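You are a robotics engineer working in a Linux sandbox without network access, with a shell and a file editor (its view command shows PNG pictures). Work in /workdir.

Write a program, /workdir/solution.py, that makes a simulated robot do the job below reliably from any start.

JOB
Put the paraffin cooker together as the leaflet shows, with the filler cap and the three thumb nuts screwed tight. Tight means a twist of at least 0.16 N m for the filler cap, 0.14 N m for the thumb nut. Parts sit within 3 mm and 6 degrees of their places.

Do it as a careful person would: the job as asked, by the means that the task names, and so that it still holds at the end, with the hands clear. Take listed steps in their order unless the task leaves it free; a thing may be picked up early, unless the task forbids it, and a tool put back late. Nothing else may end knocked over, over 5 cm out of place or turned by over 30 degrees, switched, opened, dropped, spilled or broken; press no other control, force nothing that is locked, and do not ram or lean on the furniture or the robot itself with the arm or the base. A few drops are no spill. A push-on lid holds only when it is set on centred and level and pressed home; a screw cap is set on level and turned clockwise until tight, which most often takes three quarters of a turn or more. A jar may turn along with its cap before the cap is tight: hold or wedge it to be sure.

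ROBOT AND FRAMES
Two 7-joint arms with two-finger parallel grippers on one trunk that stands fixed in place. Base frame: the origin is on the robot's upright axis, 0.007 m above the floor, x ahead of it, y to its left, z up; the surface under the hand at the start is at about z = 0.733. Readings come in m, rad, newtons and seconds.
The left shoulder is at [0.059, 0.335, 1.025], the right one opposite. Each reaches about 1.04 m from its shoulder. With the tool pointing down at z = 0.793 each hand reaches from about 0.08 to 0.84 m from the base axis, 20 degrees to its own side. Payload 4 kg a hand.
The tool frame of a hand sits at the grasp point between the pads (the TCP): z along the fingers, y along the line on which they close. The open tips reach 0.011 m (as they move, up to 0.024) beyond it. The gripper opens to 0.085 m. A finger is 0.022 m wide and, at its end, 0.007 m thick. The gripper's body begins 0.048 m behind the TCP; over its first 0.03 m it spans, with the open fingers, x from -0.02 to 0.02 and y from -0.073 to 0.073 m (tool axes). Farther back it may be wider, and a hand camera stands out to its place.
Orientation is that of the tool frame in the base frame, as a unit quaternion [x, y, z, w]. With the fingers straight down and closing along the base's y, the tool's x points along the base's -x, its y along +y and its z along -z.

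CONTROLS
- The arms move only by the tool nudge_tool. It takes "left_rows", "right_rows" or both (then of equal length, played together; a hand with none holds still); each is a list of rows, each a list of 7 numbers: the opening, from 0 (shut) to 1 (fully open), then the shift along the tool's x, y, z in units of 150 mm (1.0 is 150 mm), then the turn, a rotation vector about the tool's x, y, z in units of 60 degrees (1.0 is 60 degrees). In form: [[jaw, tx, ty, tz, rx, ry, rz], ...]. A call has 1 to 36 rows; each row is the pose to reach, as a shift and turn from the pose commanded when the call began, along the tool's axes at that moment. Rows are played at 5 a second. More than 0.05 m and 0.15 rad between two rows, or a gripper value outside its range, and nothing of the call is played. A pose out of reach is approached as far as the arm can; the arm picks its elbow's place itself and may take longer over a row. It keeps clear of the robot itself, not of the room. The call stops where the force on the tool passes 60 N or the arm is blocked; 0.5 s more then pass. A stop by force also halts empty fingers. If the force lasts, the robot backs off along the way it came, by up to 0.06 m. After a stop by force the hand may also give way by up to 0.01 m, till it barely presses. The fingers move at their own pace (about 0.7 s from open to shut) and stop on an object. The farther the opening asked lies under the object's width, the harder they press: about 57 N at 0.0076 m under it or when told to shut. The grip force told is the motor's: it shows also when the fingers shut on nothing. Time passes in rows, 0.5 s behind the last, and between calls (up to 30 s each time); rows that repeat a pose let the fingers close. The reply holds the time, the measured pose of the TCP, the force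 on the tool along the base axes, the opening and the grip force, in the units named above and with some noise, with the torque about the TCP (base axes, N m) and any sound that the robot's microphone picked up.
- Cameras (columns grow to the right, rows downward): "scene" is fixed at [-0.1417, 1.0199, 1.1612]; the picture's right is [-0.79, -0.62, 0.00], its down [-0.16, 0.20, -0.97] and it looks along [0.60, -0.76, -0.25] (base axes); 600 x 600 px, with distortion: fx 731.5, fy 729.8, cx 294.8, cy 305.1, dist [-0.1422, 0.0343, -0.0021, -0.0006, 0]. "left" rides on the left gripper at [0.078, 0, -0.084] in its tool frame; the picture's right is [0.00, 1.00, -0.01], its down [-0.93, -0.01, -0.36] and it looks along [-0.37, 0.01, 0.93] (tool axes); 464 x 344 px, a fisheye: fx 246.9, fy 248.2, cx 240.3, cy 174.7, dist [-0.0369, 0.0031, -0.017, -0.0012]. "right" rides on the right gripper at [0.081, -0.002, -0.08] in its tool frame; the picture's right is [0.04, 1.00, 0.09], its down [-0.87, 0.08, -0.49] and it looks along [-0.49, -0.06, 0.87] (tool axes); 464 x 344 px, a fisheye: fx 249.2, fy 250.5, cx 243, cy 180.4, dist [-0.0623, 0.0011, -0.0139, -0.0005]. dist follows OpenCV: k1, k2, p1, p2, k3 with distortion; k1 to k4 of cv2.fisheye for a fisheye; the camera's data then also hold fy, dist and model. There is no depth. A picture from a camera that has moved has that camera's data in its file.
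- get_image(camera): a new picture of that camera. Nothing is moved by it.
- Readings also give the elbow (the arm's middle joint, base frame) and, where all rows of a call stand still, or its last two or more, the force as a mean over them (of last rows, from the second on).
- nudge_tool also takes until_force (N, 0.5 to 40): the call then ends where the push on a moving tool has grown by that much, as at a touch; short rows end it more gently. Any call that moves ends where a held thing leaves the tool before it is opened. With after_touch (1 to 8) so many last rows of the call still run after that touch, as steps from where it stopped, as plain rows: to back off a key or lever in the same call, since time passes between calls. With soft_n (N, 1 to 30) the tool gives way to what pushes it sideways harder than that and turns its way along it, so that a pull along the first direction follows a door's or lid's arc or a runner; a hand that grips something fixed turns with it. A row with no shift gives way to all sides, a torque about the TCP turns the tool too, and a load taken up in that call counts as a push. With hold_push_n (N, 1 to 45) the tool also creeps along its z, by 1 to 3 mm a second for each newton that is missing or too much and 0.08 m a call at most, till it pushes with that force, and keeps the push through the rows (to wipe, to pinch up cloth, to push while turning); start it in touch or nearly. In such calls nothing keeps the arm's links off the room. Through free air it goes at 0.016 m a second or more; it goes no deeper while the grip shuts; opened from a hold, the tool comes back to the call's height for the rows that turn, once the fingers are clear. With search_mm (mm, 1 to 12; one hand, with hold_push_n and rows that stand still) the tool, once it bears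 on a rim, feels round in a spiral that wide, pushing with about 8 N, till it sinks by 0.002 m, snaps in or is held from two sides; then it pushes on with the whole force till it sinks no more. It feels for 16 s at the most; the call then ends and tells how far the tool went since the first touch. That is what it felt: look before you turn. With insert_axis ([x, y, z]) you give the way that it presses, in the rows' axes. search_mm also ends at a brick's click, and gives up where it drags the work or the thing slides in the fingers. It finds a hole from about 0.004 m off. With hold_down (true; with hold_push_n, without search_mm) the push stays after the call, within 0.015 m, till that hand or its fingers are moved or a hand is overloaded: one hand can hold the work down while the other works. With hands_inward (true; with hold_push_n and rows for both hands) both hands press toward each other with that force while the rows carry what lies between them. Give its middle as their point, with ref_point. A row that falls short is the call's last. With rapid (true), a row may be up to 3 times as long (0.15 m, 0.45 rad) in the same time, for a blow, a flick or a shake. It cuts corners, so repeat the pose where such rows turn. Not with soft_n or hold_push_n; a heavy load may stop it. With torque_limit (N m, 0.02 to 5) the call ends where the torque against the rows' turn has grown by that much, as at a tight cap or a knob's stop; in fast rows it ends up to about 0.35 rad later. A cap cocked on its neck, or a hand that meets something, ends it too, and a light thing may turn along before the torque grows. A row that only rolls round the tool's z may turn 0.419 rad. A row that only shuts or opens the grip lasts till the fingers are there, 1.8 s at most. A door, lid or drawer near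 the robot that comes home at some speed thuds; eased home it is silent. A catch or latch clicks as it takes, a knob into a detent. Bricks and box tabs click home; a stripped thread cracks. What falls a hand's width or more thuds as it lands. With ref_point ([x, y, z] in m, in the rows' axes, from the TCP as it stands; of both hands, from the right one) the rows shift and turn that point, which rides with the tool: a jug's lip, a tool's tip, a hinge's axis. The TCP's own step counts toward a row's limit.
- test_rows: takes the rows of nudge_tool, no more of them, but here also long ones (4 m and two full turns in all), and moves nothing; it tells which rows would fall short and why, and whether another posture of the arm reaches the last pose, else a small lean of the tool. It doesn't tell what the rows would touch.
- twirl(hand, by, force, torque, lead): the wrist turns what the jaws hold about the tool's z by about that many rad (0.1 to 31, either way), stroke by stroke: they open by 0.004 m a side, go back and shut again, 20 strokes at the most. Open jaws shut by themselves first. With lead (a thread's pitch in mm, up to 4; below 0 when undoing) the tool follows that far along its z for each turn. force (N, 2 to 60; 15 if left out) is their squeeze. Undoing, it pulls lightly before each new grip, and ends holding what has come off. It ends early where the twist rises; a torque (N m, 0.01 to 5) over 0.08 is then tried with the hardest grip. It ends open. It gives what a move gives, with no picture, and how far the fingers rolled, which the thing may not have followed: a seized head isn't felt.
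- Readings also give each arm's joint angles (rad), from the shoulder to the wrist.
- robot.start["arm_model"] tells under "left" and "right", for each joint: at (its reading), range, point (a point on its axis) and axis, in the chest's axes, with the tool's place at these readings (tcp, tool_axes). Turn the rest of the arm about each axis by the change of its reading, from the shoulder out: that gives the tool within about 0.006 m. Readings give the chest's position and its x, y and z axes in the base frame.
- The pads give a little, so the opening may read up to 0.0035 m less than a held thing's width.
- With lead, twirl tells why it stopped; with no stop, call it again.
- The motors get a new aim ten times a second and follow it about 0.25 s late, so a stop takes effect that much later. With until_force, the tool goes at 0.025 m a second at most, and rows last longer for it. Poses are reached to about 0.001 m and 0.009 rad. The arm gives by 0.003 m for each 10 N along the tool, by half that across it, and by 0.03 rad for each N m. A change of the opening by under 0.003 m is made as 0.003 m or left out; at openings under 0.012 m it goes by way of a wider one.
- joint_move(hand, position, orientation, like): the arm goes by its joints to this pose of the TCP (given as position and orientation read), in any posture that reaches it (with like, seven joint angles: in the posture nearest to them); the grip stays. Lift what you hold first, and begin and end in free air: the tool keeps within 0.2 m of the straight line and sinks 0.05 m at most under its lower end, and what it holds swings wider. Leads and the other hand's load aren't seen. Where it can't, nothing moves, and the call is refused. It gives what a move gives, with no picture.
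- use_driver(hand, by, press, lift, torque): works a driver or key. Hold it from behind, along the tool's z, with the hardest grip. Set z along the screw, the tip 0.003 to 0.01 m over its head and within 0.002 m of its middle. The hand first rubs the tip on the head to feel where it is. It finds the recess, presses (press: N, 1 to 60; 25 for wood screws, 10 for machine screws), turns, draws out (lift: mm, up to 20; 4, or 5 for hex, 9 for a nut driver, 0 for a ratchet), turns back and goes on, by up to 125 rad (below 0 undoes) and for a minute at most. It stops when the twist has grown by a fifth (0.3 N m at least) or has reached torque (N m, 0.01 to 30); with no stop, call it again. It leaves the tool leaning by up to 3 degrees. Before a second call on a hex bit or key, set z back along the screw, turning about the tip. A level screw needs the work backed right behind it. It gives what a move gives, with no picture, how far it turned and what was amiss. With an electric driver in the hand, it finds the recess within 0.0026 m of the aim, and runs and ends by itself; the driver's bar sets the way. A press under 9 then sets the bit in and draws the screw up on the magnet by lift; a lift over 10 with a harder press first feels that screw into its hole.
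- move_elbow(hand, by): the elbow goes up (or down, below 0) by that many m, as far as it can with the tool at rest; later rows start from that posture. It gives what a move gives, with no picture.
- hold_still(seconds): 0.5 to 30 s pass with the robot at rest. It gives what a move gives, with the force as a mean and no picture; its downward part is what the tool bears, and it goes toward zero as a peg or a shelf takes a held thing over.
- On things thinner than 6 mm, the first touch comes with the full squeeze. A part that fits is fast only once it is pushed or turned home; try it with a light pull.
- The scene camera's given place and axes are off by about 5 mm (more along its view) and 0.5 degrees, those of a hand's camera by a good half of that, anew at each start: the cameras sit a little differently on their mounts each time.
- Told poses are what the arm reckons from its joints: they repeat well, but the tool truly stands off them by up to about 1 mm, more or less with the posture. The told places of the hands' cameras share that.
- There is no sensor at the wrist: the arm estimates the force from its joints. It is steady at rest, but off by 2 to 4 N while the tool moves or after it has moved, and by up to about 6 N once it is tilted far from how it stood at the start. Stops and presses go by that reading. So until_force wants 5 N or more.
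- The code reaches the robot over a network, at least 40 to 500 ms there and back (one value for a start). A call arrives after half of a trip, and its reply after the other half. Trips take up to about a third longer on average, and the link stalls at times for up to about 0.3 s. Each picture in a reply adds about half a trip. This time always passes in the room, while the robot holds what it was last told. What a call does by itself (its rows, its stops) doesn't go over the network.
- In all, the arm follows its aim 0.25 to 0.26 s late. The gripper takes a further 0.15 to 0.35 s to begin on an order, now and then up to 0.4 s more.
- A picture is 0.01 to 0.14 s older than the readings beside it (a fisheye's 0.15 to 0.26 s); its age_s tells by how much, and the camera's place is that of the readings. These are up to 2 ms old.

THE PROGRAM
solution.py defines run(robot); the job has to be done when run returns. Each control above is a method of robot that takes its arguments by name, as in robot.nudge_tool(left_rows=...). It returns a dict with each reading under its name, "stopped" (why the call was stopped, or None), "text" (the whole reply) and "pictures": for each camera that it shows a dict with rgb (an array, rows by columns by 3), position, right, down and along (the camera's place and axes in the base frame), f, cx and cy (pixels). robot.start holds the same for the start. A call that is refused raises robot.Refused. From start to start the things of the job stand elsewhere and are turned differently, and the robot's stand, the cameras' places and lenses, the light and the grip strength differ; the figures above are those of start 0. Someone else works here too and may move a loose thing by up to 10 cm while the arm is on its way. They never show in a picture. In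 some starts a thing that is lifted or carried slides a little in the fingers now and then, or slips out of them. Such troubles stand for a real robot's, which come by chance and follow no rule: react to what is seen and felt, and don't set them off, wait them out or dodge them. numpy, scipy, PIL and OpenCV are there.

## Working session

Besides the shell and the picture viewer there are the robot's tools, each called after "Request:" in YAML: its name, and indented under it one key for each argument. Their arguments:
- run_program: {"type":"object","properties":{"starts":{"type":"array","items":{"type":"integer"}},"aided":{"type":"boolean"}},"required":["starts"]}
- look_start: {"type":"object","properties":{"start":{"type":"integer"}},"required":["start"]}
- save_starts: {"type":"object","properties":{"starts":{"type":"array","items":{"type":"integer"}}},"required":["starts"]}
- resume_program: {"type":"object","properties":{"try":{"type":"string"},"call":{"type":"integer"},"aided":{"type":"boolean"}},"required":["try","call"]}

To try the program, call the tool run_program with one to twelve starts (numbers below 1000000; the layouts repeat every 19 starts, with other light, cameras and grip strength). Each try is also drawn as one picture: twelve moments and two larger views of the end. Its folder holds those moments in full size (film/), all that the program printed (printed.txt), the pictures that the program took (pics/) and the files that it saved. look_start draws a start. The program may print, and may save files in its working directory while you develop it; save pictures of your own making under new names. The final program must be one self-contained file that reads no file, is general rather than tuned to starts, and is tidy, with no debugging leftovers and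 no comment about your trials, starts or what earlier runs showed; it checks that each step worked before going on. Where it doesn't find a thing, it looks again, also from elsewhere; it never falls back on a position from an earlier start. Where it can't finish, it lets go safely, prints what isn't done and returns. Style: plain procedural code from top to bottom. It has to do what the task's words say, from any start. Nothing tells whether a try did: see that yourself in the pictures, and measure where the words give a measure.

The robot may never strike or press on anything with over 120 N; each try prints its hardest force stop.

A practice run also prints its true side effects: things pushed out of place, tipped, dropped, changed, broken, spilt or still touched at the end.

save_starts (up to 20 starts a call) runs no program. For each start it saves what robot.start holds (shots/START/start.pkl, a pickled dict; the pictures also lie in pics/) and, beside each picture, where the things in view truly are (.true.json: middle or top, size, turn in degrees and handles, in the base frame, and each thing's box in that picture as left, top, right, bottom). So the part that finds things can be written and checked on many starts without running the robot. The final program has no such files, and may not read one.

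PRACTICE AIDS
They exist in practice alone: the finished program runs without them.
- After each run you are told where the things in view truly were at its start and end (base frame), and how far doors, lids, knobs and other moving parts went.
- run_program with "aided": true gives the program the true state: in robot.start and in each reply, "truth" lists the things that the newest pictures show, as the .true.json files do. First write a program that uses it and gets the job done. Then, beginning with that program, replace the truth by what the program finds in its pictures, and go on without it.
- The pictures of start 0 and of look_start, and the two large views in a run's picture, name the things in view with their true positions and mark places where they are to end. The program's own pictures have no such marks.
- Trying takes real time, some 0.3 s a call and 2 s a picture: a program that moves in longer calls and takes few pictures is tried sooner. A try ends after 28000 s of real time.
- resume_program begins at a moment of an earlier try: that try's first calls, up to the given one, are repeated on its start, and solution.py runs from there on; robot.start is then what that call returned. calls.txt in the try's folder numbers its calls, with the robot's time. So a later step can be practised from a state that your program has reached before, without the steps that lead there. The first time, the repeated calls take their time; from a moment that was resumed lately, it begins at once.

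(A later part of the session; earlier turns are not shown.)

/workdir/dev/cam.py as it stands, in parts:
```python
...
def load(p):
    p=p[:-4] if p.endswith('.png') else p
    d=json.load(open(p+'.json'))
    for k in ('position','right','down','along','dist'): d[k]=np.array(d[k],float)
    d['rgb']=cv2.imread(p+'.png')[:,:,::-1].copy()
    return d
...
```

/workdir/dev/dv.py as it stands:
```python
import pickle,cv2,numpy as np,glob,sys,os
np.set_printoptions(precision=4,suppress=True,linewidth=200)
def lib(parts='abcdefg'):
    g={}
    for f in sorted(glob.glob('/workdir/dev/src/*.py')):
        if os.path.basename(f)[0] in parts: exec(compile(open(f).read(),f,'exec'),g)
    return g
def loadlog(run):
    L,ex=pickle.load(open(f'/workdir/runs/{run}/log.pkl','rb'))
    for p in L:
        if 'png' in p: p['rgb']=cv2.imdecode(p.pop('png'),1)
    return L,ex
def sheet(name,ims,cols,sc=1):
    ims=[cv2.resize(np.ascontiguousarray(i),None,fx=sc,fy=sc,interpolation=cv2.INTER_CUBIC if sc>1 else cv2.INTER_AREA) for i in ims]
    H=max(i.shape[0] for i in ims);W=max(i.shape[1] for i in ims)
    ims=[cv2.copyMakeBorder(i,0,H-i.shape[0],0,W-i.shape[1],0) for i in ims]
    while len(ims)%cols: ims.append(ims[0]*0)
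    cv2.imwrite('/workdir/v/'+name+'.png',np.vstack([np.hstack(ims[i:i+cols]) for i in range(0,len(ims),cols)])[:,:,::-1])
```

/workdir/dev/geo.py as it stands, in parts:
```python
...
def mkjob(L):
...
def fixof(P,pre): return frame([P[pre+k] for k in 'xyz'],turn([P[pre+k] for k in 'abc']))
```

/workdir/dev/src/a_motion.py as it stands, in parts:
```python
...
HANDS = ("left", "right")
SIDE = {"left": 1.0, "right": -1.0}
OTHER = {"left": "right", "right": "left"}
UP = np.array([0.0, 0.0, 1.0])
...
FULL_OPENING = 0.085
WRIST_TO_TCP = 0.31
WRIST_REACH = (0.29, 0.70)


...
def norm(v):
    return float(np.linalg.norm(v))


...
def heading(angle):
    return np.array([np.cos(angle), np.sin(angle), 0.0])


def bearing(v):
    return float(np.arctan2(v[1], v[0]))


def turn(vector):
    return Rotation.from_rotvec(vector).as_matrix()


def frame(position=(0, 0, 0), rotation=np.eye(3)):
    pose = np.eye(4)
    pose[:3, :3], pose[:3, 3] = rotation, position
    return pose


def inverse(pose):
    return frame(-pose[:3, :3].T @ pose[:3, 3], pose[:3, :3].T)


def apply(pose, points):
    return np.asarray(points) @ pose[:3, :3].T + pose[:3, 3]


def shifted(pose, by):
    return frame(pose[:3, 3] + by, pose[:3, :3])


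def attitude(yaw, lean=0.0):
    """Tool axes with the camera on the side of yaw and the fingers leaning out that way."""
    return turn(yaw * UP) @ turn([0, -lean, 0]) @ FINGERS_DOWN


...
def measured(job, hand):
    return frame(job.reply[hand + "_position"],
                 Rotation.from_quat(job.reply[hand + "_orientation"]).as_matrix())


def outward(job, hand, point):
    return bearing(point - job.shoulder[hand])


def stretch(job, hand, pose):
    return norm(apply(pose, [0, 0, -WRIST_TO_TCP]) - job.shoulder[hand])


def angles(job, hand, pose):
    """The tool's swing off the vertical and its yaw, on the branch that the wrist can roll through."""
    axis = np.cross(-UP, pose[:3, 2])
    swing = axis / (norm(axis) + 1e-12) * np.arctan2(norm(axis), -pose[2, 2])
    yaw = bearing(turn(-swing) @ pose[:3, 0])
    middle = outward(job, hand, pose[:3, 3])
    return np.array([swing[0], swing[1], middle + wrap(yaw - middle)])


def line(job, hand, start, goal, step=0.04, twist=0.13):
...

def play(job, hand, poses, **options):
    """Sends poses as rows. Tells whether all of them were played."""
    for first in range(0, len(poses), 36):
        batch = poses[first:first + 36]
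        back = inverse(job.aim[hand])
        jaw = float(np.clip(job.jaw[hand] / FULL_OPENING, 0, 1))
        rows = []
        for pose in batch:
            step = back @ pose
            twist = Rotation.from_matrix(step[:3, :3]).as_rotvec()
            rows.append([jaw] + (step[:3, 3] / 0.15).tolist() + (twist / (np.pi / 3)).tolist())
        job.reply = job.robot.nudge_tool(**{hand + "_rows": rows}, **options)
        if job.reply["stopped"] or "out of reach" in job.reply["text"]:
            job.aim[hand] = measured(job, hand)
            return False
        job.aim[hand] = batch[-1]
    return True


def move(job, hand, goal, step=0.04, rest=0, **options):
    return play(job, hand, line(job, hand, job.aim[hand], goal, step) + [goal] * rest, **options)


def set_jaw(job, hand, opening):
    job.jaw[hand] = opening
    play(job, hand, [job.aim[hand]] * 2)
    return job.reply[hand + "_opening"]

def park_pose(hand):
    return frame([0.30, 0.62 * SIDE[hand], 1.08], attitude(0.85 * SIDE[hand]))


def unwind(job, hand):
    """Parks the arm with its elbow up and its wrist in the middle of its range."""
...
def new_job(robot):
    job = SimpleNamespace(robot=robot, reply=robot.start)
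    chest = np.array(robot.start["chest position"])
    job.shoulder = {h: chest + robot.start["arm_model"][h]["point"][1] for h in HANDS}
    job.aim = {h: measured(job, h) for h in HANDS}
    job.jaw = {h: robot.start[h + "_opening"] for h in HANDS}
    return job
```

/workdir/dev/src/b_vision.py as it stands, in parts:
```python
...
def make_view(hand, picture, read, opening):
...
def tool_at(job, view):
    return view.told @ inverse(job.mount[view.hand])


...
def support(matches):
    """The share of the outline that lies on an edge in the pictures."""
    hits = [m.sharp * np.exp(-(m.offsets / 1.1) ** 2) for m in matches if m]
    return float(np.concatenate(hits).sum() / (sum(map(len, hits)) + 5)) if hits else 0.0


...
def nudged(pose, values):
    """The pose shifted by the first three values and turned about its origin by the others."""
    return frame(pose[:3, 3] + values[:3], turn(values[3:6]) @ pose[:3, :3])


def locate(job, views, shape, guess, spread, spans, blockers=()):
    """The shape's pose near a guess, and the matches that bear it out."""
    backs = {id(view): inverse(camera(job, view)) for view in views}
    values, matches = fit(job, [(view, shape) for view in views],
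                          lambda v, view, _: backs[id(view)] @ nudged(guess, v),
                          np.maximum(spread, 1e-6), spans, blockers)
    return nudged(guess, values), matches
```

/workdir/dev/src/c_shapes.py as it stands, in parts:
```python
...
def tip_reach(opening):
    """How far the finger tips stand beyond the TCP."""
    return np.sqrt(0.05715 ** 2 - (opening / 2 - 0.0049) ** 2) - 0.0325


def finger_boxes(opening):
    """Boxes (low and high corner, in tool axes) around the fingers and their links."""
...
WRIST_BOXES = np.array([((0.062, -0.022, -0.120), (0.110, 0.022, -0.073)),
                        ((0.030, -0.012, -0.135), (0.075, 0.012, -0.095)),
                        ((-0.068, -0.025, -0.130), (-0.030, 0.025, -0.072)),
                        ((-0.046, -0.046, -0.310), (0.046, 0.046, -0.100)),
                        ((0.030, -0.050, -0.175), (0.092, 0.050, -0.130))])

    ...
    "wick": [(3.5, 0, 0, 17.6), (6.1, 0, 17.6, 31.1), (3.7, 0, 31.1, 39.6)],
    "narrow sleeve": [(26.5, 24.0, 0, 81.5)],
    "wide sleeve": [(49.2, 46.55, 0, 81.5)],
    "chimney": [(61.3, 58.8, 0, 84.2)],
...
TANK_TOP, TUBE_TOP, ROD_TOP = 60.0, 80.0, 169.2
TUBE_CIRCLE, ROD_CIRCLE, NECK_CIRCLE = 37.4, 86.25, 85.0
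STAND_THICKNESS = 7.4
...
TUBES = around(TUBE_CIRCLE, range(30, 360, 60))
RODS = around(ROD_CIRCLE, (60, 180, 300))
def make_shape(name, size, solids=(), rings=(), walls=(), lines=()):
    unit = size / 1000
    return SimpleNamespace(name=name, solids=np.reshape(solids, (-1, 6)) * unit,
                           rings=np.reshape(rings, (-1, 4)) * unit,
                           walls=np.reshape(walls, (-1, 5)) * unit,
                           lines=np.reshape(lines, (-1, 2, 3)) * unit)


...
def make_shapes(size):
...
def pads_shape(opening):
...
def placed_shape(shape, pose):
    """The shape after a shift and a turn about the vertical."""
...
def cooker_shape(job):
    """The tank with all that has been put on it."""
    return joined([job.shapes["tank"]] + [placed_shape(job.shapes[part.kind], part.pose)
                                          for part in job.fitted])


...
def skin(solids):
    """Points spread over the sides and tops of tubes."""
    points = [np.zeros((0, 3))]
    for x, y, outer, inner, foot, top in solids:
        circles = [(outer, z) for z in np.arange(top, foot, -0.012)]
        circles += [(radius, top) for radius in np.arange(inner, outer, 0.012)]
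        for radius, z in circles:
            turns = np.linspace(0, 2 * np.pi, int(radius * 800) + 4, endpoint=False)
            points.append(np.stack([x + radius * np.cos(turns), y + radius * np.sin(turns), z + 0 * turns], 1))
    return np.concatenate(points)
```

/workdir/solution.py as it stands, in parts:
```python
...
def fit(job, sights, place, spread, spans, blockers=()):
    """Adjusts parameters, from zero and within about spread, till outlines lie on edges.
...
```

```bash
cd /workdir; sed -n '/dev logging/,$p' solution.py | tail -n +18; ls v; ls runs/006_start1 | head; cat dev/g1.py | head -80
```

```text
    dbg(tag,h[0],'t',r['clock'],'p',r[h+'_position'],'err',np.round((measured(job,h)-job.aim[h])[:3,3]*1e3,1),'F',r[h+'_ft_force'],r[h+'_ft_torque'],'w',r[h+'_opening'],r[h+'_grip_force'],extra(r) or '')
def run(robot):
    job=new_job(robot); Z=0.7495
    for h in HANDS: unwind(job,h)
    # name, centre, grasp offset, tip height, opening, yaw, top
    parts={'right':[('wick',(0.459,-0.517),0,0.020,0.035,0,0.041),('cap',(0.643,-0.452),0,0.003,0.045,1.3,0.016),('spreader',(0.461,-0.392),0,0.015,0.03,1.57,0.025),
            ('narrow',(0.459,-0.298),0,0.058,0.075,0,0.083),('wide',(0.629,-0.561),0.0485,0.065,0.03,0,0.083),('chimney',(0.706,-0.343),0.061,0.068,0.03,0,0.086)],
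           'left':[('spacer',(0.363,0.235),0,0.078,0.03,1.57,0.102),('nut',(0.506,0.301),0,0.003,0.05,0,0.015),('stand',(0.698,0.188),None,0,0,0,0.028)]}
    for h in HANDS[::-1]:
        o=OTHER[h]
        move(job,o,frame([0.5,0.25*SIDE[o],1.08],attitude(-1.57*SIDE[o],0.3)))
        far=frame([0.5,0.2*SIDE[o],1.02],attitude(-1.57*SIDE[o],1.8))
        move(job,o,far); st(job,o)
        for name,c,off,tip,w,yaw,top in parts[h]:
            c=np.array([*c,Z]); job.jaw[h]=0.085
            H=max(0.125,top+0.04) if name not in('nut','stand','wick') else 0.06
            move(job,h,frame(c+0.24*UP,attitude(0)))
            for y,back in((0,0.07),(1.5,0.02),(-1.5,0.02),(0,-0.02)):
                move(job,h,frame(c+H*UP-back*heading(y),attitude(y)),rest=2); st(job,h); snap0(job,h,name)
            if off is None: move(job,h,shifted(job.aim[h],0.2*UP)); continue
            R=attitude(yaw); g=frame(c+(tip+0.024)*UP+off*heading(yaw+np.pi/2),R)
            job.jaw[h]=w
            move(job,h,frame([*g[:2,3],Z+0.15],R)); move(job,h,shifted(g,0.02*UP),step=0.02); move(job,h,g,step=0.005,until_force=10); st(job,h,name); snap0(job,h,name+' open')
            set_jaw(job,h,0); st(job,h,'shut'); snap0(job,h,name+' shut')
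            move(job,h,frame([*g[:2,3],1.08],R),step=0.02)
            show=np.array([0.5,-0.06*SIDE[o],1.085+tip*0.7])
            move(job,h,frame(show,attitude(1.57*SIDE[o])),rest=2); st(job,h,'show'); snap0(job,h,name+' held')
            move(job,o,shifted(far,[0,-SIDE[o]*(0.18-off*0.8),0]),rest=2); st(job,o); snap0(job,o,name+' side')
            move(job,h,frame(show-[0,SIDE[o]*(0.02+tip*0.8),tip*0.4],attitude(1.57*SIDE[o],1.0)),rest=2); st(job,h); snap0(job,o,name+' under')
            move(job,h,frame(show,attitude(1.57*SIDE[o])))
            move(job,o,far)
            move(job,h,frame([*g[:2,3],1.08],R)); move(job,h,shifted(g,0.01*UP),step=0.02); move(job,h,g,step=0.003,until_force=8); st(job,h,'down')
            set_jaw(job,h,w); move(job,h,frame([*g[:2,3],1.0],R))
        move(job,h,park_pose(h)); move(job,o,frame([0.5,0.25*SIDE[o],1.08],attitude(-1.57*SIDE[o],0.3))); move(job,o,park_pose(o))
    h='left'; n=np.array([0.543,-0.066,Z])+0.087*heading(np.radians(73)); job.jaw[h]=0.085
    move(job,h,frame(n+0.22*UP,attitude(1.27)))
    for H,b in((0.14,0.0),(0.11,0.0),(0.11,-0.03)):
        set_jaw(job,h,0.05); move(job,h,frame(n+H*UP-b*heading(1.27),attitude(1.27)),rest=2); snap0(job,h,'neck')
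    move(job,h,frame(n+0.22*UP,attitude(1.27)))
    dump()
a.png
b.png
m0.png
m1.png
m2.png
truth.txt
calls.txt
dbg.txt
film
film.png
log.pkl
pics
printed.txt
solution.py
from geo import *
D=dict(R1=100.7,z1=59.9,R2=105.2,z2=53.5,ro=57.17,ri=51.87,zr=67.9,rb=21.95,zb=67.9,tc=37.4,to=6.9,ti=4.1,zt=80,zf=79.8,nc=86.1,no=10.7,ni=8.9,zn=70,rc=86.2,rr=2.7,ztop=169.2)
def tank(P):
    p=NS(**{k:P[k] for k in D})
    rings=[(0,0,p.R1,p.z1),(0,0,p.R2,p.z2),(0,0,p.ro,p.zr),(0,0,p.ri,p.zr),(0,0,p.rb,p.zb),(p.nc,0,p.no,p.zn),(p.nc,0,p.ni,p.zn),(p.nc,0,p.no,p.z1)]
    walls=[(p.nc,0,p.no,p.z1,p.zn)]
    solids=[(0,0,p.R2,0,0,p.z2),(0,0,p.R1,0,p.z2,p.z1),(0,0,p.ro,p.ri,p.z1,p.zr),(0,0,p.rb,0,p.z1,p.zb),(p.nc,0,p.no,0,p.z1,p.zn)]
    for a in range(30,360,60):
        x,y,_=p.tc*heading(np.radians(a)); rings+=[(x,y,p.to,p.zt),(x,y,p.ti,p.zf)]; solids.append((x,y,p.to,p.to-1,p.z1,p.zt)); walls.append((x,y,p.to,p.z1+4,p.zt))
    for a in (60,180,300):
        x,y,_=p.rc*heading(np.radians(a)); walls.append((x,y,p.rr,p.z1,p.ztop-2)); solids.append((x,y,p.rr,0,p.z1,p.ztop-2)); rings.append((x,y,1.8,p.ztop))
    return mk('tank',rings,walls,solids)
PD=dict(px=11,py=0,pt=7.5,dtip=0,cor=1.2,dx=0)
def pads(P,w):
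    h=w*500+P['py'];t=tip_reach(w)*1e3+P['dtip'];x=P['px'];o=h+P['pt'];L=[];d=P['dx']
    for s in(-1,1):
        L+=[((d+x-P['cor'],s*(h+1),t-P['cor']),(d+x-P['cor'],s*(o-1),t-P['cor'])),((d+x,s*h,t-2),(d+x,s*h,t-35))]
        if w>0.04: L+=[((d+x-1,s*h,t),(d-x+1,s*h,t)),((d-x,s*h,t-2),(d-x,s*h,t-35))]
    return mk('pads',lines=L)
if __name__=='__main__':
    P={**D,**PD};free={};items=[];jobs={};pitems=[]
    for s in (1,3,8,9,17,0):
        L,tr=loadlog(f'005_start{s}');job=jobs[s]=mkjob(L);T=tr[0]
        q=f'{s}_';keys=[]
        for k,val,sg in(('x',T['centre'][0],.005),('y',T['centre'][1],.005),('z',T['foot_top_z'][0],.0001),('yaw',np.radians(T['yaw']-90),.02),('s',(T['size'][0]+T['size'][2])/(0.211+0.1692),.0001)):
            P[q+k]=val;free[q+k]=sg;keys.append(q+k)
        for h in HANDS:
            for k in 'xyzabc': P[q+h+k]=0;free[q+h+k]=0.004 if k in 'xyz' else 0.006
        for v in job.views:
            ck=[q+v.hand+k for k in 'xyzabc']
            v.k=[f'{q}v{id(v)}{k}' for k in 'xyz']; P.update({k:0 for k in v.k})
            pf=lambda P,v=v,q=q:inverse(shifted(v.told,[P[k] for k in v.k])@fixof(P,q+v.hand))@frame([P[q+k] for k in 'xyz'],turn(UP*P[q+'yaw'])*P[q+'s'])
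            v.pf=pf
            c=apply(pf(P),[0,0,0.06]);u=pixels(v,c)
            if norm(c)<0.4 and 30<u[0]<430 and 10<u[1]<250 and v.tag!='jaw': items.append((job,v,tank,pf,keys+ck+list(D)+v.k))
            v.pp=lambda P,v=v,q=q,job=job:inverse(job.mount[v.hand]@fixof(P,q+v.hand))
            if v.tag in('roll','jaw'): pitems.append((job,v,lambda P,w=v.opening:pads(P,w),v.pp,list(PD)+ck))
    print(len(items))
    P=bundle(items,P,free,(7,5,4))
    free.update({k:0.0005 for i in items for k in i[1].k})
    P=bundle(items+pitems,P,{**free,'cor':1},(4,3,2))
    P=bundle(items+pitems,P,{**free,**{k:3 for k in D if k not in('no',)},'dtip':3,'px':1,'py':1,'cor':1},(2,2,1.5,1.5))
    print({k:round(float(P[k]),2) for k in PD})
    print({k:round(float(P[k]),2) for k in D})
    for s in jobs:
        for h in HANDS:
            Q=bundle([i for i in pitems if i[0] is jobs[s] and i[1].hand==h],dict(P),dict(px=1,py=1,dtip=3,dx=3),(2,1.5))
            print(s,h,np.array([P[f'{s}_{h}{k}'] for k in 'xyzabc']).round(4)*1e3,{k:round(float(Q[k]),2) for k in PD})
    for i in items:
        if i[0] is jobs[1] or i[0] is jobs[17]: print(i[1].hand[0],i[1].tag,i[1].told[:2,3].round(2),np.round([P[k]*1e3 for k in i[1].k],2))
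    pickle.dump(P,open('P1.pkl','wb'))
    ims=[overlay(jobs[s],v,[(tank(P),v.pf(P)),(pads(P,v.opening),v.pp(P))],3,False)[560:1020,250:1100] for s,i in((1,12),(8,31),(17,13),(9,17)) for v in [jobs[s].views[i]]]
    sheet('a',ims,2)
```

View /workdir/start0/pics/000_scene.png

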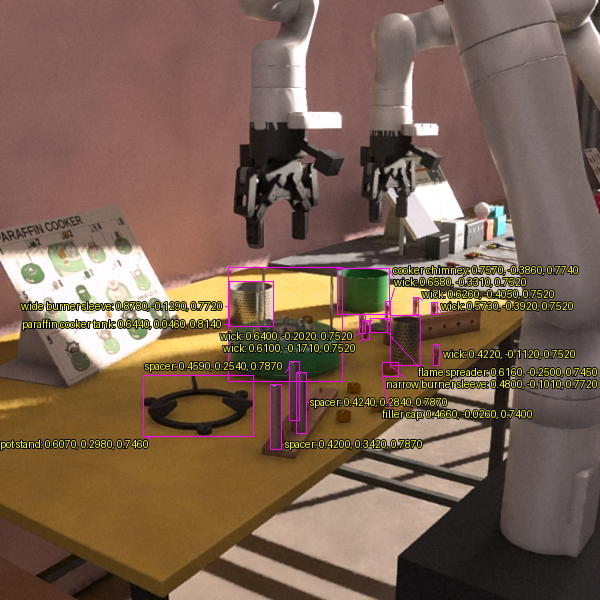

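```bash
cd /workdir/dev; cat > t.py <<'E'
from dv import *
L,ex=loadlog('005_start1')
sheet('a',[L[i]['rgb'] for i in (2,3,4,12,20,21,22,23,24,25,26,29)],4,0.85)
L,ex=loadlog('006_start1')
print([(i,p['tag']) for i,p in enumerate(L)])
sheet('b',[p['rgb'] for p in L if 'held' in p['tag'] or p['tag']=='neck'],4,0.85)
print(ex)
L,ex=loadlog('005_start1'); print(ex[:3])
E
python t.py
```

```text
[(0, 'wick'), (1, 'wick'), (2, 'wick'), (3, 'wick'), (4, 'wick open'), (5, 'wick shut'), (6, 'wick held'), (7, 'wick side'), (8, 'wick under'), (9, 'cap'), (10, 'cap'), (11, 'cap'), (12, 'cap'), (13, 'cap open'), (14, 'cap shut'), (15, 'cap held'), (16, 'cap side'), (17, 'cap under'), (18, 'spreader'), (19, 'spreader'), (20, 'spreader'), (21, 'spreader'), (22, 'spreader open'), (23, 'spreader shut'), (24, 'spreader held'), (25, 'spreader side'), (26, 'spreader under'), (27, 'narrow'), (28, 'narrow'), (29, 'narrow'), (30, 'narrow'), (31, 'narrow open'), (32, 'narrow shut'), (33, 'narrow held'), (34, 'narrow side'), (35, 'narrow under'), (36, 'wide'), (37, 'wide'), (38, 'wide'), (39, 'wide'), (40, 'wide open'), (41, 'wide shut'), (42, 'wide held'), (43, 'wide side'), (44, 'wide under'), (45, 'chimney'), (46, 'chimney'), (47, 'chimney'), (48, 'chimney'), (49, 'chimney open'), (50, 'chimney shut'), (51, 'chimney held'), (52, 'chimney side'), (53, 'chimney under'), (54, 'spacer'), (55, 'spacer'), (56, 'spacer'), (57, 'spacer'), (58, 'spacer open'), (59, 'spacer shut'), (60, 'spacer held'), (61, 'spacer side'), (62, 'spacer under'), (63, 'nut'), (64, 'nut'), (65, 'nut'), (66, 'nut'), (67, 'nut open'), (68, 'nut shut'), (69, 'nut held'), (70, 'nut side'), (71, 'nut under'), (72, 'stand'), (73, 'stand'), (74, 'stand'), (75, 'stand'), (76, 'neck'), (77, 'neck'), (78, 'neck')]
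None
[{'name': 'paraffin cooker tank', 'centre': [0.543, -0.066, 0.836], 'size': [0.215, 0.215, 0.172], 'yaw': 163.0, 'tilt': 0, 'foot_top_z': [0.749, 0.922]}, {'name': 'wick', 'centre': [0.306, -0.111, 0.77], 'size': [0.013, 0.013, 0.041], 'yaw': 169.0, 'tilt': 0, 'foot_top_z': [0.749, 0.79]}, {'name': 'wick', 'centre': [0.38, -0.145, 0.77], 'size': [0.013, 0.013, 0.041], 'yaw': 2.0, 'tilt': 0, 'foot_top_z': [0.749, 0.79]}]
```

View /workdir/v/a.png

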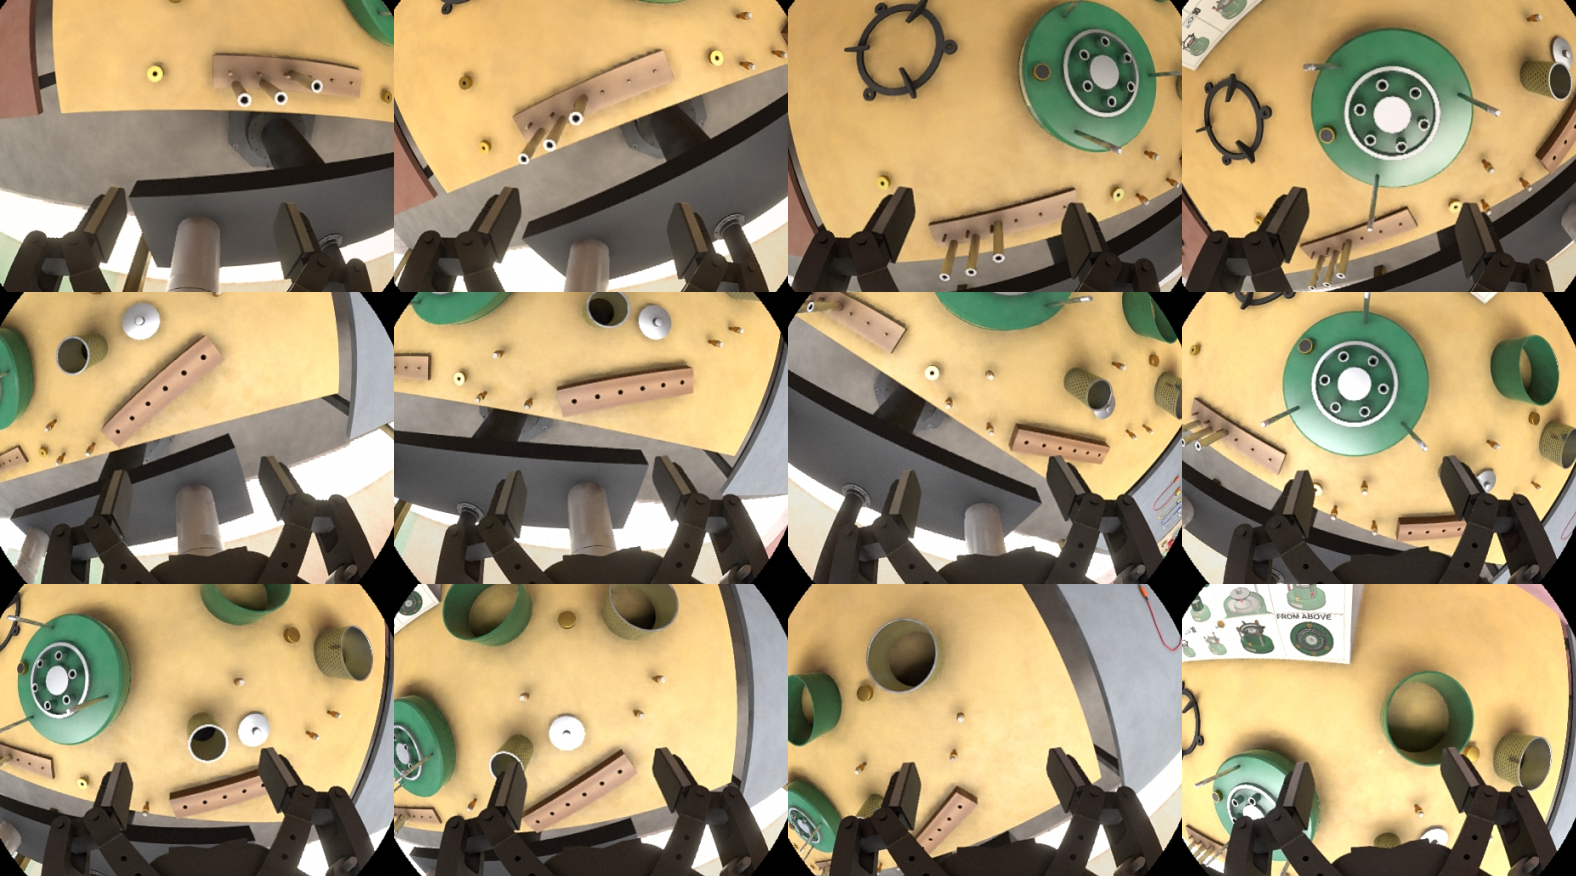

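View /workdir/v/b.png

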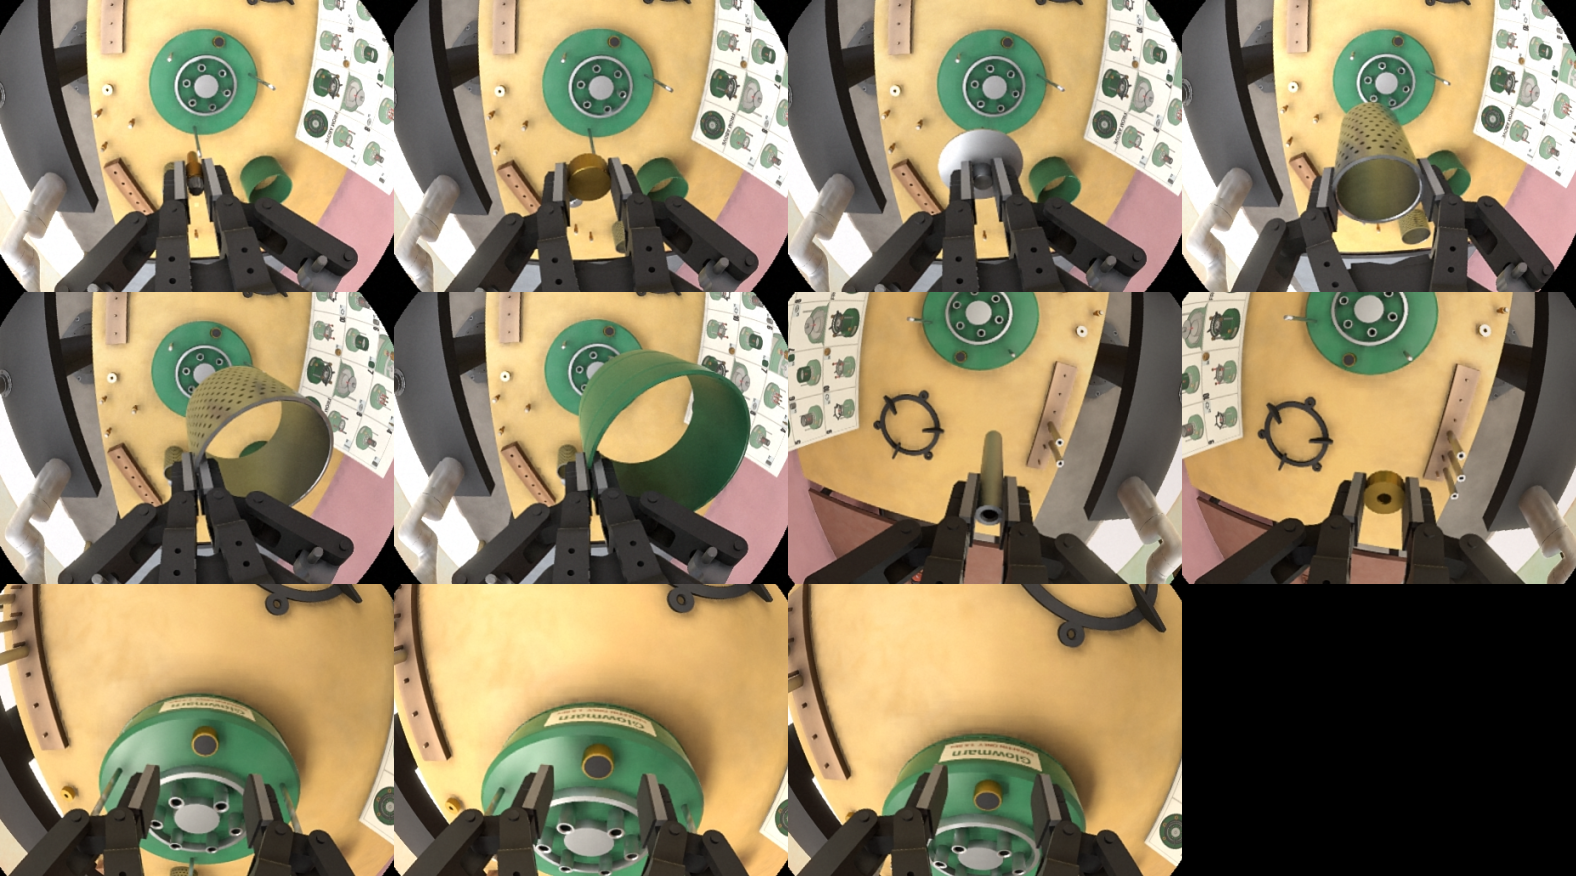

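```bash
cd /workdir/dev; python - <<'E'
import pickle
s=pickle.load(open('/workdir/shots/1/start.pkl','rb'))
m=s['arm_model']['left']
for k in m: print(k,m[k])
print(s.keys())
E
python - <<'E'
import re
p='/workdir/dev/src/a_motion.py'; s=open(p).read()
a=s.index('def stretch('); b=s.index('def angles(')
s=s[:a]+'''def strain(job, hand, pose):
    """How hard a pose is for the arm: about 0 if easy, infinite if out of its reach."""
    span = apply(pose, [0, 0, -WRIST_TO_TCP]) - job.shoulder[hand]
    length = norm(span)
    if not WRIST_REACH[0] < length < WRIST_REACH[1]:
        return np.inf
    slope = np.arcsin(span[2] / length) - np.arccos(
        (length ** 2 + FOREARM ** 2 - UPPER_ARM ** 2) / (2 * length * FOREARM))
    bend = np.arccos(pose[:3, 2] @ (np.cos(slope) * heading(bearing(span)) + np.sin(slope) * UP))
    roll = abs(angles(job, hand, pose)[2] - outward(job, hand, pose[:3, 3]))
    if not WRIST_BEND[0] < bend < WRIST_BEND[1] or roll > WRIST_ROLL:
        return np.inf
    return 0.1 * roll ** 2 + 20 * max(length - 0.67, 0) + max(bend - 1.7, 0.7 - bend, 0)


'''+s[b:]
s=s.replace('''WRIST_TO_TCP = 0.31
WRIST_REACH = (0.29, 0.70)
''','''UPPER_ARM, FOREARM, WRIST_TO_TCP = 0.421, 0.314, 0.31
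WRIST_REACH, WRIST_BEND, WRIST_ROLL = (0.27, 0.715), (0.3, 1.95), 2.4
''')
a=s.index('def play('); b=s.index('def park_pose')
s=s[:a]+'''def play(job, hand, poses, **options):
    """Sends poses as rows, counted from where the tool stands. Tells whether all were played."""
    for first in range(0, len(poses), 36):
        back = inverse(measured(job, hand))
        rows = []
        for pose in poses[first:first + 36]:
            step = back @ pose
            twist = Rotation.from_matrix(step[:3, :3]).as_rotvec()
            rows.append([min(job.jaw[hand] / FULL_OPENING, 1), *step[:3, 3] / 0.15, *twist / (np.pi / 3)])
        job.reply = job.robot.nudge_tool(**{hand + "_rows": np.round(rows, 6).tolist()}, **options)
        if job.reply["stopped"] or "out of reach" in job.reply["text"]:
            return False
    return True


def move(job, hand, goal, step=0.04, rest=0, **options):
    return play(job, hand, line(job, hand, measured(job, hand), goal, step) + [goal] * rest, **options)


def set_jaw(job, hand, opening):
    job.jaw[hand] = opening
    play(job, hand, [measured(job, hand)] * 2)
    return job.reply[hand + "_opening"]


'''+s[b:]
s=s.replace("    job.aim[hand] = measured(job, hand)\n","").replace("    job.aim = {h: measured(job, h) for h in HANDS}\n","")
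open(p,'w').write(s)
p='/workdir/dev/src/c_shapes.py'; s=open(p).read()
s=s.replace("37.4, 86.25, 85.0","37.4, 86.25, 85.15")
s=s.replace('''                        ((0.030, -0.050, -0.175)''','''                        ((-0.015, -0.064, -0.098), (0.015, 0.064, -0.080)),
                        ((0.030, -0.050, -0.175)''')
open(p,'w').write(s)
E
cat > src/d_plan.py <<'E'


# ---------------------------------------------------------------- planning

# Where each part is pinched, in mm: off its axis along the tool's x and y, tip height and width.
GRIPS = {"cap": (0, 0, 3.0, 28.0), "wick": (0, 0, 20.0, 12.2), "narrow sleeve": (0, 0, 58.0, 53.0),
         "wide sleeve": (0, 47.3, 65.0, 3.0), "chimney": (0, 59.5, 74.0, 3.0),
         "spreader": (0, 0, 14.5, 13.8), "spacer": (0, 0, 68.0, 14.2),
         "stand": (-54.0, 0, 11.0, 5.3), "nut": (0, 0, 3.5, 22.6)}
PINCH_DEPTH = 0.007
PICK_GAP, RELEASE_GAP = 0.014, 0.007
LEANS = (0.0, 0.15, 0.3, 0.45, 0.6, 0.75)


def width(job, kind):
    return GRIPS[kind][3] * job.size / 1000


def spins(kind):
    return np.radians((60, 180, 300) if kind == "stand" else range(0, 360, 10))


def spun(angle):
    return frame(rotation=turn(angle * UP))


def grip_pose(job, kind, lean, side=1):
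    """The tool's pose in the part's axes."""
    x, y, tips, _ = np.array(GRIPS[kind]) * job.size / 1000
    pinch = (x, side * y, tips + PINCH_DEPTH * np.cos(lean) + 0.011 * abs(np.sin(lean)))
    return frame(pinch, attitude(0, lean)) @ frame([0, 0, PINCH_DEPTH - tip_reach(width(job, kind))])


def obstacles(job, but=None):
    """Points on all that stands on the table."""
    points = [apply(job.tank, job.shapes["tank"].skin), job.clutter]
    points += [apply(job.tank @ part.pose, job.shapes[part.kind].skin) for part in job.fitted if part is not but]
    points += [apply(part.pose, job.shapes[part.kind].skin) for part in job.loose if part is not but]
    return np.concatenate(points)


def hand_boxes(opening):
    return np.concatenate([finger_boxes(opening), WRIST_BOXES])


def clearance(points, pose, boxes):
    """The gap between points and boxes that are given in the axes of pose, up to 3 cm."""
    local = apply(inverse(pose), points)
    local = local[((local > boxes[:, 0].min(0) - 0.03) & (local < boxes[:, 1].max(0) + 0.03)).all(1)]
    beyond = np.maximum(np.maximum(boxes[:, 0] - local[:, None], local[:, None] - boxes[:, 1]), 0)
    return float(np.sqrt((beyond ** 2).sum(2).min(initial=0.03 ** 2)))


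def lowest(pose, boxes):
    return pose[2, 3] + (boxes * pose[2, :3]).min(axis=1).sum(axis=1).min()


def costs(job, poses, opening, points, rise):
    """For each hand, how awkward it is to come down by rise to each of the poses."""
    boxes = hand_boxes(opening)
    result = np.array([[strain(job, hand, pose) + strain(job, hand, shifted(pose, rise * UP))
                        for pose in poses] for hand in HANDS])
    for i in np.flatnonzero(np.isfinite(result).any(axis=0)):
        gap = clearance(points, poses[i], boxes)
        free = gap > 0.0005 and lowest(poses[i], boxes) > job.tank[2, 3] - 0.001
        result[:, i] += 0.008 / gap if free else np.inf
    return result


def plan_transfer(job, part, goal, rise):
    """The hand, and the tool's poses at the part and at its goal, that leave the most room."""
    points, grasp = obstacles(job, part), width(job, part.kind)
    best, plan = np.inf, None
    for lean in LEANS:
        for side in (1, -1) if GRIPS[part.kind][1] else (1,):
            if 3 * abs(lean) > best:
                continue
            grips = [spun(spin) @ grip_pose(job, part.kind, lean, side) for spin in spins(part.kind)]
            take = costs(job, part.pose @ grips, grasp + PICK_GAP, points, 0.11)
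            give = costs(job, goal @ grips, grasp + RELEASE_GAP, points, rise)
            for i, hand in enumerate(HANDS):
                total = take[i].min() + give[i].min() + 3 * abs(lean) + max(-SIDE[hand] * part.pose[1, 3], 0)
                if total < best:
                    best, plan = total, (hand, grips[take[i].argmin()], grips[give[i].argmin()])
    return plan


def safe_height(job, hand, pose, points):
    """The least height of the tool, from that of the pose up, at which hand and load are in free air."""
    bodies = [(np.eye(4), hand_boxes(max(job.jaw[hand], job.reply[hand + "_opening"])))]
    if job.held[hand]:
        shape = job.shapes[job.held[hand].kind]
        bodies.append((job.held[hand].pose, np.array([[shape.skin.min(axis=0), shape.skin.max(axis=0)]])))
    while any(lowest(pose @ at, boxes) < job.tank[2, 3] + 0.055 or clearance(points, pose @ at, boxes) < 0.015
              for at, boxes in bodies):
        pose = shifted(pose, 0.008 * UP)
    return pose[2, 3]


def travel(job, hand, goal):
    """Goes to the goal, or as low over it as is safe, rising over what stands in the way."""
    points, start = obstacles(job), measured(job, hand)
    way = [start] + line(job, hand, start, goal, step=0.03)
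    heights = np.array([safe_height(job, hand, pose, points) for pose in way])
    heights = np.minimum(np.maximum.accumulate(heights), np.maximum.accumulate(heights[::-1])[::-1])
    poses = [start]
    for i, pose in enumerate(way):
        raised = shifted(pose, (heights[max(i - 1, 0):i + 2].max() - pose[2, 3]) * UP)
        poses += line(job, hand, poses[-1], raised, twist=0.135) + [raised] * (i in (0, len(way) - 1))
    return play(job, hand, poses[1:] + poses[-1:])
E
python - <<'E'
p='/workdir/dev/src/c_shapes.py'; s=open(p).read()
s=s.replace('''    return SimpleNamespace(name=name, solids=np.reshape(solids, (-1, 6)) * unit,
''','''    solids = np.reshape(solids, (-1, 6)) * unit
    return SimpleNamespace(name=name, solids=solids, skin=skin(solids),
''')
s=s.replace("circles = [(outer, z) for z in np.arange(top, foot, -0.012)]","circles = [(outer, z) for z in np.linspace(foot, top, int((top - foot) / 0.012) + 2)]")
open(p,'w').write(s)
E
cat > logger.py <<'E'


# ---- dev logging
import pickle as _pk, time as _tm
np.set_printoptions(precision=4,suppress=True,linewidth=200)
LOG=[]; TAG=['']
def snapshot(job,h):
    pic=job.robot.get_image(camera=h)['pictures'][h]
    q=dict(pic); q.pop('rgb'); q['png']=cv2.imencode('.png',pic['rgb'])[1]
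    q.update(tag=TAG[0],hand=h,tools={k:measured(job,k) for k in HANDS},openings={k:job.reply[k+'_opening'] for k in HANDS},clock=job.reply['clock'])
    LOG.append(q)
    v=make_view(h,pic,measured(job,h),job.reply[h+'_opening']); v.n=len(LOG)-1
    return v
def dump(extra=None): _pk.dump((LOG,extra),open('log.pkl','wb'))
def extra(r):
    return {k:v for k,v in r.items() if not (k in('text','pictures','truth','clock') or k.startswith(('left_','right_','chest')) or 'allow a turn' in k or v is None)}
OUT=open('dbg.txt','w')
def dbg(*a): print(*a,file=OUT,flush=True)
def st(job,h,tag=''):
    r=job.reply
    dbg(tag,h[0],'t',r['clock'],'p',r[h+'_position'],'F',r[h+'_ft_force'],r[h+'_ft_torque'],'w',r[h+'_opening'],r[h+'_grip_force'],extra(r) or '')
def six(T): return np.r_[T[:3,3]*1e3,np.degrees(Rotation.from_matrix(T[:3,:3]).as_rotvec())].round(1)
def dif(A,B): return np.r_[(A-B)[:3,3]*1e3,np.degrees(Rotation.from_matrix(A[:3,:3]@B[:3,:3].T).as_rotvec())].round(1)
E
cat > x1.py <<'E'

def calibrate(job):
    views=[]
    for hand in HANDS:
        centre=job.tank[:3,3]; yaw=outward(job,hand,centre)
        lean=next(l for l in LEANS if strain(job,hand,frame(centre+0.23*UP-0.03*heading(yaw),attitude(yaw,l)))<0.3 or l==LEANS[-1])
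        over=frame(centre+0.23*UP-0.03*heading(yaw),attitude(yaw,lean))
        for roll,opening in ((-1.6,0.085),(0,0.05),(1.6,0.02)):
            job.jaw[hand]=opening
            travel(job,hand,over@spun(roll)); views.append(snapshot(job,hand))
        mounts=[inverse(v.read)@v.told for v in views if v.hand==hand]
        job.mount[hand]=frame(np.mean(mounts,0)[:3,3],Rotation.from_matrix(np.array(mounts)[:,:3,:3]).mean().as_matrix())
        travel(job,hand,park_pose(hand))
    number={id(v):i for i,v in enumerate(views)}
    def fix(values,hand): return nudged(np.eye(4),values[7+6*HANDS.index(hand):])
    def place(values,view,shape):
        if shape.name=='pads': return inverse(job.mount[view.hand]@fix(values,view.hand))
        tank=shifted(nudged(job.tank,values),values[19+3*number[id(view)]:][:3])
        tank[:3,:3]*=1+values[6]
        return inverse(view.told@fix(values,view.hand))@tank
    spread=[.006,.006,.006,.002,.002,.03,.02]+([.003]*3+[.006]*3)*2+[.0002]*3*len(views)
    values,matches=fit(job,[(v,job.shapes['tank']) for v in views]+[(v,pads_shape(v.opening)) for v in views],place,spread,(8,6,5,4,3,2,2,1.5))
    dbg('cal',values[:19]*1e3,[round(support([m]),2) for m in matches])
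    job.tank=nudged(job.tank,values); job.size*=1+values[6]; job.shapes=make_shapes(job.size)
    job.fix={h:fix(values,h) for h in HANDS}
    dbg('size',job.size,six(job.tank))

def held_solids(job,hand):
    part=job.held[hand]
    if not part: return ()
    return placed_shape(job.shapes[part.kind],measured(job,hand)@part.pose).solids

def see_tank(job,hand,view):
    pose,m=locate(job,[view],cooker_shape(job),job.tank,[.002,.002,.001,0,0,.01],(5,3,2,1.5),held_solids(job,hand))
    dbg('  tank',view.n,dif(pose,job.tank),round(support(m),2),len(m[0].points) if m[0] else 0)
    job.tank=pose

def see_held(job,hand,view):
    part=job.held[hand]; back=inverse(job.mount[hand]@job.fix[hand])
    pivot=frame([0,0,0.015])
    def at(v): return nudged(pivot,v)@inverse(pivot)@part.pose
    for sp in ([.003]*3+[.05,.05,1e-6],[.0002,.0002,.0001]+[.005,.005,1e-6 if part.kind!='stand' else .01]):
        v,m=fit(job,[(view,job.shapes[part.kind])],lambda v,*_:back@at(v),sp,(4,3,2,1.5))
        dbg('  held',view.n,(v[:3]*1e3).round(1),np.degrees(v[3:]).round(1),round(support(m),2))
    if part.kind in('chimney','wide sleeve','stand'): part.pose=at(v)

def pick(job,hand,part,grip):
    shape=job.shapes[part.kind]; job.jaw[hand]=width(job,part.kind)+PICK_GAP
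    tool=part.pose@grip
    aside=(part.pose-tool@job.mount[hand])[:3,3]*(1,1,0)
    views=[]
    for by in (aside,0*UP):
        travel(job,hand,shifted(tool,by+0.02*UP)); views.append(snapshot(job,hand))
    sp=[.004,.004,.003,0,0,.05*(part.kind=='stand')]
    pose,m=locate(job,views,shape,part.pose,sp,(6,4,3,2)); dbg('  part',views[0].n,dif(pose,part.pose),[round(support([k]),2) for k in m]); part.pose=pose
    for up in (0.012,0):
        ok=move(job,hand,shifted(part.pose@grip,up*UP),step=0.005,rest=2*(up==0),until_force=10); st(job,hand,'  down')
    dbg('  err',dif(measured(job,hand),part.pose@grip))
    views.append(snapshot(job,hand))
    pose,m=locate(job,views,shape,part.pose,sp,(3,2,1.5)); dbg('  part',dif(pose,part.pose),[round(support([k]),2) for k in m]); part.pose=pose
    set_jaw(job,hand,0); st(job,hand,'  shut')
    job.loose=[p for p in job.loose if p is not part]; job.held[hand]=part
    part.pose=inverse(tool_at(job,views[-1]))@part.pose
    dbg('  inhand',dif(part.pose,inverse(grip)))
    part.pose[1,3]=inverse(grip)[1,3]
    move(job,hand,shifted(measured(job,hand),0.025*UP),step=0.01,rest=2); st(job,hand,'  lift')
    see_held(job,hand,snapshot(job,hand))

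def put(job,hand,seat,mouth,spin):
    part=job.held[hand]
    def tool(up): return shifted(job.tank@seat@spin,up*UP)@inverse(part.pose)
    travel(job,hand,tool(mouth+0.02)); st(job,hand,'  over')
    v=snapshot(job,hand); see_held(job,hand,v); see_tank(job,hand,v)
    move(job,hand,tool(mouth+0.012),step=0.015,rest=2)
    v=snapshot(job,hand); see_tank(job,hand,v)
    for up in (0.008,0.005,0.003):
        move(job,hand,tool(mouth+up)); dbg('  err',dif(measured(job,hand)@part.pose,tool(mouth+up)@part.pose))
    for up in ([0.03,0.012] if mouth>0.04 else [])+[-0.004]:
        ok=move(job,hand,tool(up),step=0.002 if up<0 else 0.005,until_force=7); st(job,hand,'  in')
        dbg('  at',dif(measured(job,hand)@part.pose,tool(0)@part.pose))
        if not ok: break
    if part.kind not in('chimney',):
        play(job,hand,[measured(job,hand)]*8,hold_push_n=15); st(job,hand,'  push')
        dbg('  at',dif(measured(job,hand)@part.pose,tool(0)@part.pose))
    if part.kind in('cap','nut'): return
    set_jaw(job,hand,width(job,part.kind)+RELEASE_GAP); st(job,hand,'  open')
    job.held[hand]=None; part.pose=seat; job.fitted.append(part)
    travel(job,hand,shifted(measured(job,hand),0.03*UP)); v=snapshot(job,hand); see_tank(job,hand,v)

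def run(robot):
    job=new_job(robot)
    try: work(job)
    finally: dump({k:v for k,v in vars(job).items() if k in('fix','mount','tank','size','loose','fitted','held','jaw')})
def work(job):
    Z=0.749
    job.size=1.02; job.shapes=make_shapes(job.size); job.tank=frame([0.543,-0.066,Z],turn(np.radians(73)*UP))
    P={'cap':[(0.643,-0.452)],'chimney':[(0.706,-0.343)],'spreader':[(0.461,-0.392)],'narrow sleeve':[(0.459,-0.298)],'stand':[(0.698,0.188)],'spacer':[(0.362,0.194),(0.363,0.235),(0.374,0.149)],
       'wick':[(0.298,-0.198),(0.306,-0.111),(0.38,-0.145),(0.459,-0.517),(0.506,-0.567),(0.544,-0.349)],'wide sleeve':[(0.629,-0.561)],'nut':[(0.506,0.301),(0.3946,0.3455),(0.339,-0.0646)]}
    job.loose=[SimpleNamespace(kind=k,pose=frame([*c,Z+0.012*(k=='spacer')])) for k in P for c in P[k]]
    for p in job.loose:
        if p.kind=='stand': p.pose=STAND
    job.fitted=[]; job.held={h:None for h in HANDS}; job.clutter=np.zeros((0,3)); job.fix={h:np.eye(4) for h in HANDS}; job.mount={}
    for h in HANDS: unwind(job,h)
    calibrate(job)
    steps=[('cap',(NECK_CIRCLE,0),60,72.2)]+[('wick',t,62.4,80) for t in TUBES]+[('narrow sleeve',(0,0),60,102),('wide sleeve',(0,0),60,141.5),('chimney',(0,0),66,141.5),('spreader',(0,0),133.9,141.5)]
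    steps+=[('spacer',r,60,ROD_TOP) for r in RODS]+[('stand',(0,0),148.2,ROD_TOP)]+[('nut',r,155.7,ROD_TOP) for r in RODS]
    for kind,xy,z,top in steps:
        TAG[0]=kind
        seat=frame(np.array([*xy,z])*job.size/1000); mouth=(top-z)*job.size/1000
        t0=_tm.time()
        for part in job.loose:
            if part.kind==kind:
                plan=plan_transfer(job,part,shifted(job.tank@seat,0.003*UP),max(mouth+0.04,0.2-seat[2,3]))
                if plan: break
        if not plan: dbg(kind,'no plan'); continue
        hand,take,give=plan
        dbg('==',kind,hand,angles(job,hand,part.pose@take),angles(job,hand,job.tank@seat@give),'plan s',round(_tm.time()-t0,1))
        o=OTHER[hand]
        if norm((measured(job,o)-park_pose(o))[:3,3])>0.05: travel(job,o,park_pose(o))
        pick(job,hand,part,take)
        put(job,hand,seat,mouth,give@inverse(take))
        if kind in('cap','nut'):
            set_jaw(job,hand,width(job,kind)+RELEASE_GAP); job.held[hand]=None; part.pose=seat; job.fitted.append(part); snapshot(job,hand)
            travel(job,hand,shifted(measured(job,hand),0.03*UP)); v=snapshot(job,hand); see_tank(job,hand,v)
    travel(job,hand,park_pose(hand))
E
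cat > t.py <<'E'
from geo import *
L,ex=loadlog('006_start1'); job=mkjob(L); P=pickle.load(open('P1.pkl','rb')); job.fix={h:fixof(P,'1_'+h) for h in HANDS}
S=make_shapes(1.018)
for y in range(0,120,15):
    p,m=locate(job,job.views[72:76],S['stand'],frame([0.698,0.188,0.749],turn(np.radians(y)*UP)),[.01,.01,.002,0,0,.1],(12,10,8,6,4,2))
    print(y,p[:3,3],np.degrees(bearing(p[:3,0])),support(m))
for h in HANDS: print([round(P['1_'+h+k]*1e3,1) for k in 'xyzabc'])
E
python t.py
```

```text
at [0.14608, 0.36181, -0.56339, 1.2528, 0.19024, 1.57917, 2.46336]
range [[-3.05433, 3.05433], [-2.19911, 2.19911], [-3.05433, 3.05433], [0.03491, 2.53073], [-3.05433, 3.05433], [-2.04204, 2.04204], [-3.05433, 3.05433]]
point [[0.06, 0.33, -0.1284], [0.0608, 0.3353, 0.0], [0.1354, 0.3308, 0.1968], [0.2051, 0.3151, 0.3947], [0.3635, 0.1795, 0.3976], [0.4459, 0.1129, 0.3985], [0.4457, 0.1128, 0.231]]
axis [[0.0, 0.0, -1.0], [0.1455, 0.9894, 0.0], [0.3502, -0.0515, 0.9353], [0.6172, 0.7638, -0.189], [0.7788, -0.6273, 0.0081], [0.6273, 0.7788, 0.0001], [-0.0002, 0.0003, -1.0]]
slides [False, False, False, False, False, False, False]
tcp [0.4457, 0.1128, 0.089]
tool_axes [[-1.0, -0.0001, 0.0002], [-0.0001, 1.0, 0.0003], [-0.0002, 0.0003, -1.0]]
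dict_keys(['stopped', 'text', 'clock', 'left_position', 'left_orientation', 'left_ft_force', 'left_ft_torque', 'left_opening', 'left_grip_force', 'left_joint angles', 'left_elbow', 'right_position', 'right_orientation', 'right_ft_force', 'right_ft_torque', 'right_opening', 'right_grip_force', 'right_joint angles', 'right_elbow', 'chest position', 'chest axes', 'pictures', 'arm_model'])
0 [0.6994 0.1904 0.7507] 0.319053191355484 0.3667301706094787
15 [0.6994 0.1904 0.7507] 11.16709185487151 0.3793565240022788
30 [0.6994 0.1904 0.7507] 28.10630576143103 0.3823479531075311
45 [0.6994 0.1903 0.7507] 48.0988030729738 0.3843232258483813
60 [0.6995 0.1904 0.7506] 62.64470720819861 0.6896112014048917
75 [0.6994 0.1904 0.7507] 73.12290634683735 0.3854120955082345
90 [0.6994 0.1904 0.7507] 88.19793828093535 0.3834389302977392
105 [0.6994 0.1904 0.7507] 107.64808922320489 0.37366772071921067
[np.float64(-2.8), np.float64(-1.6), np.float64(-1.3), np.float64(5.1), np.float64(-2.0), np.float64(-0.8)]
[np.float64(-0.5), np.float64(0.4), np.float64(0.7), np.float64(-2.4), np.float64(1.9), np.float64(-3.0)]
```

```bash
cd /workdir; sed -i 's/p.pose=STAND/p.pose=frame([0.6994,0.1904,Z],turn(np.radians(62.6)*UP))/' dev/x1.py; cat dev/src/*.py dev/logger.py dev/x1.py > solution.py; python -c "
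import ast;ast.parse(open('solution.py').read())"
```

```text
(no output)
```

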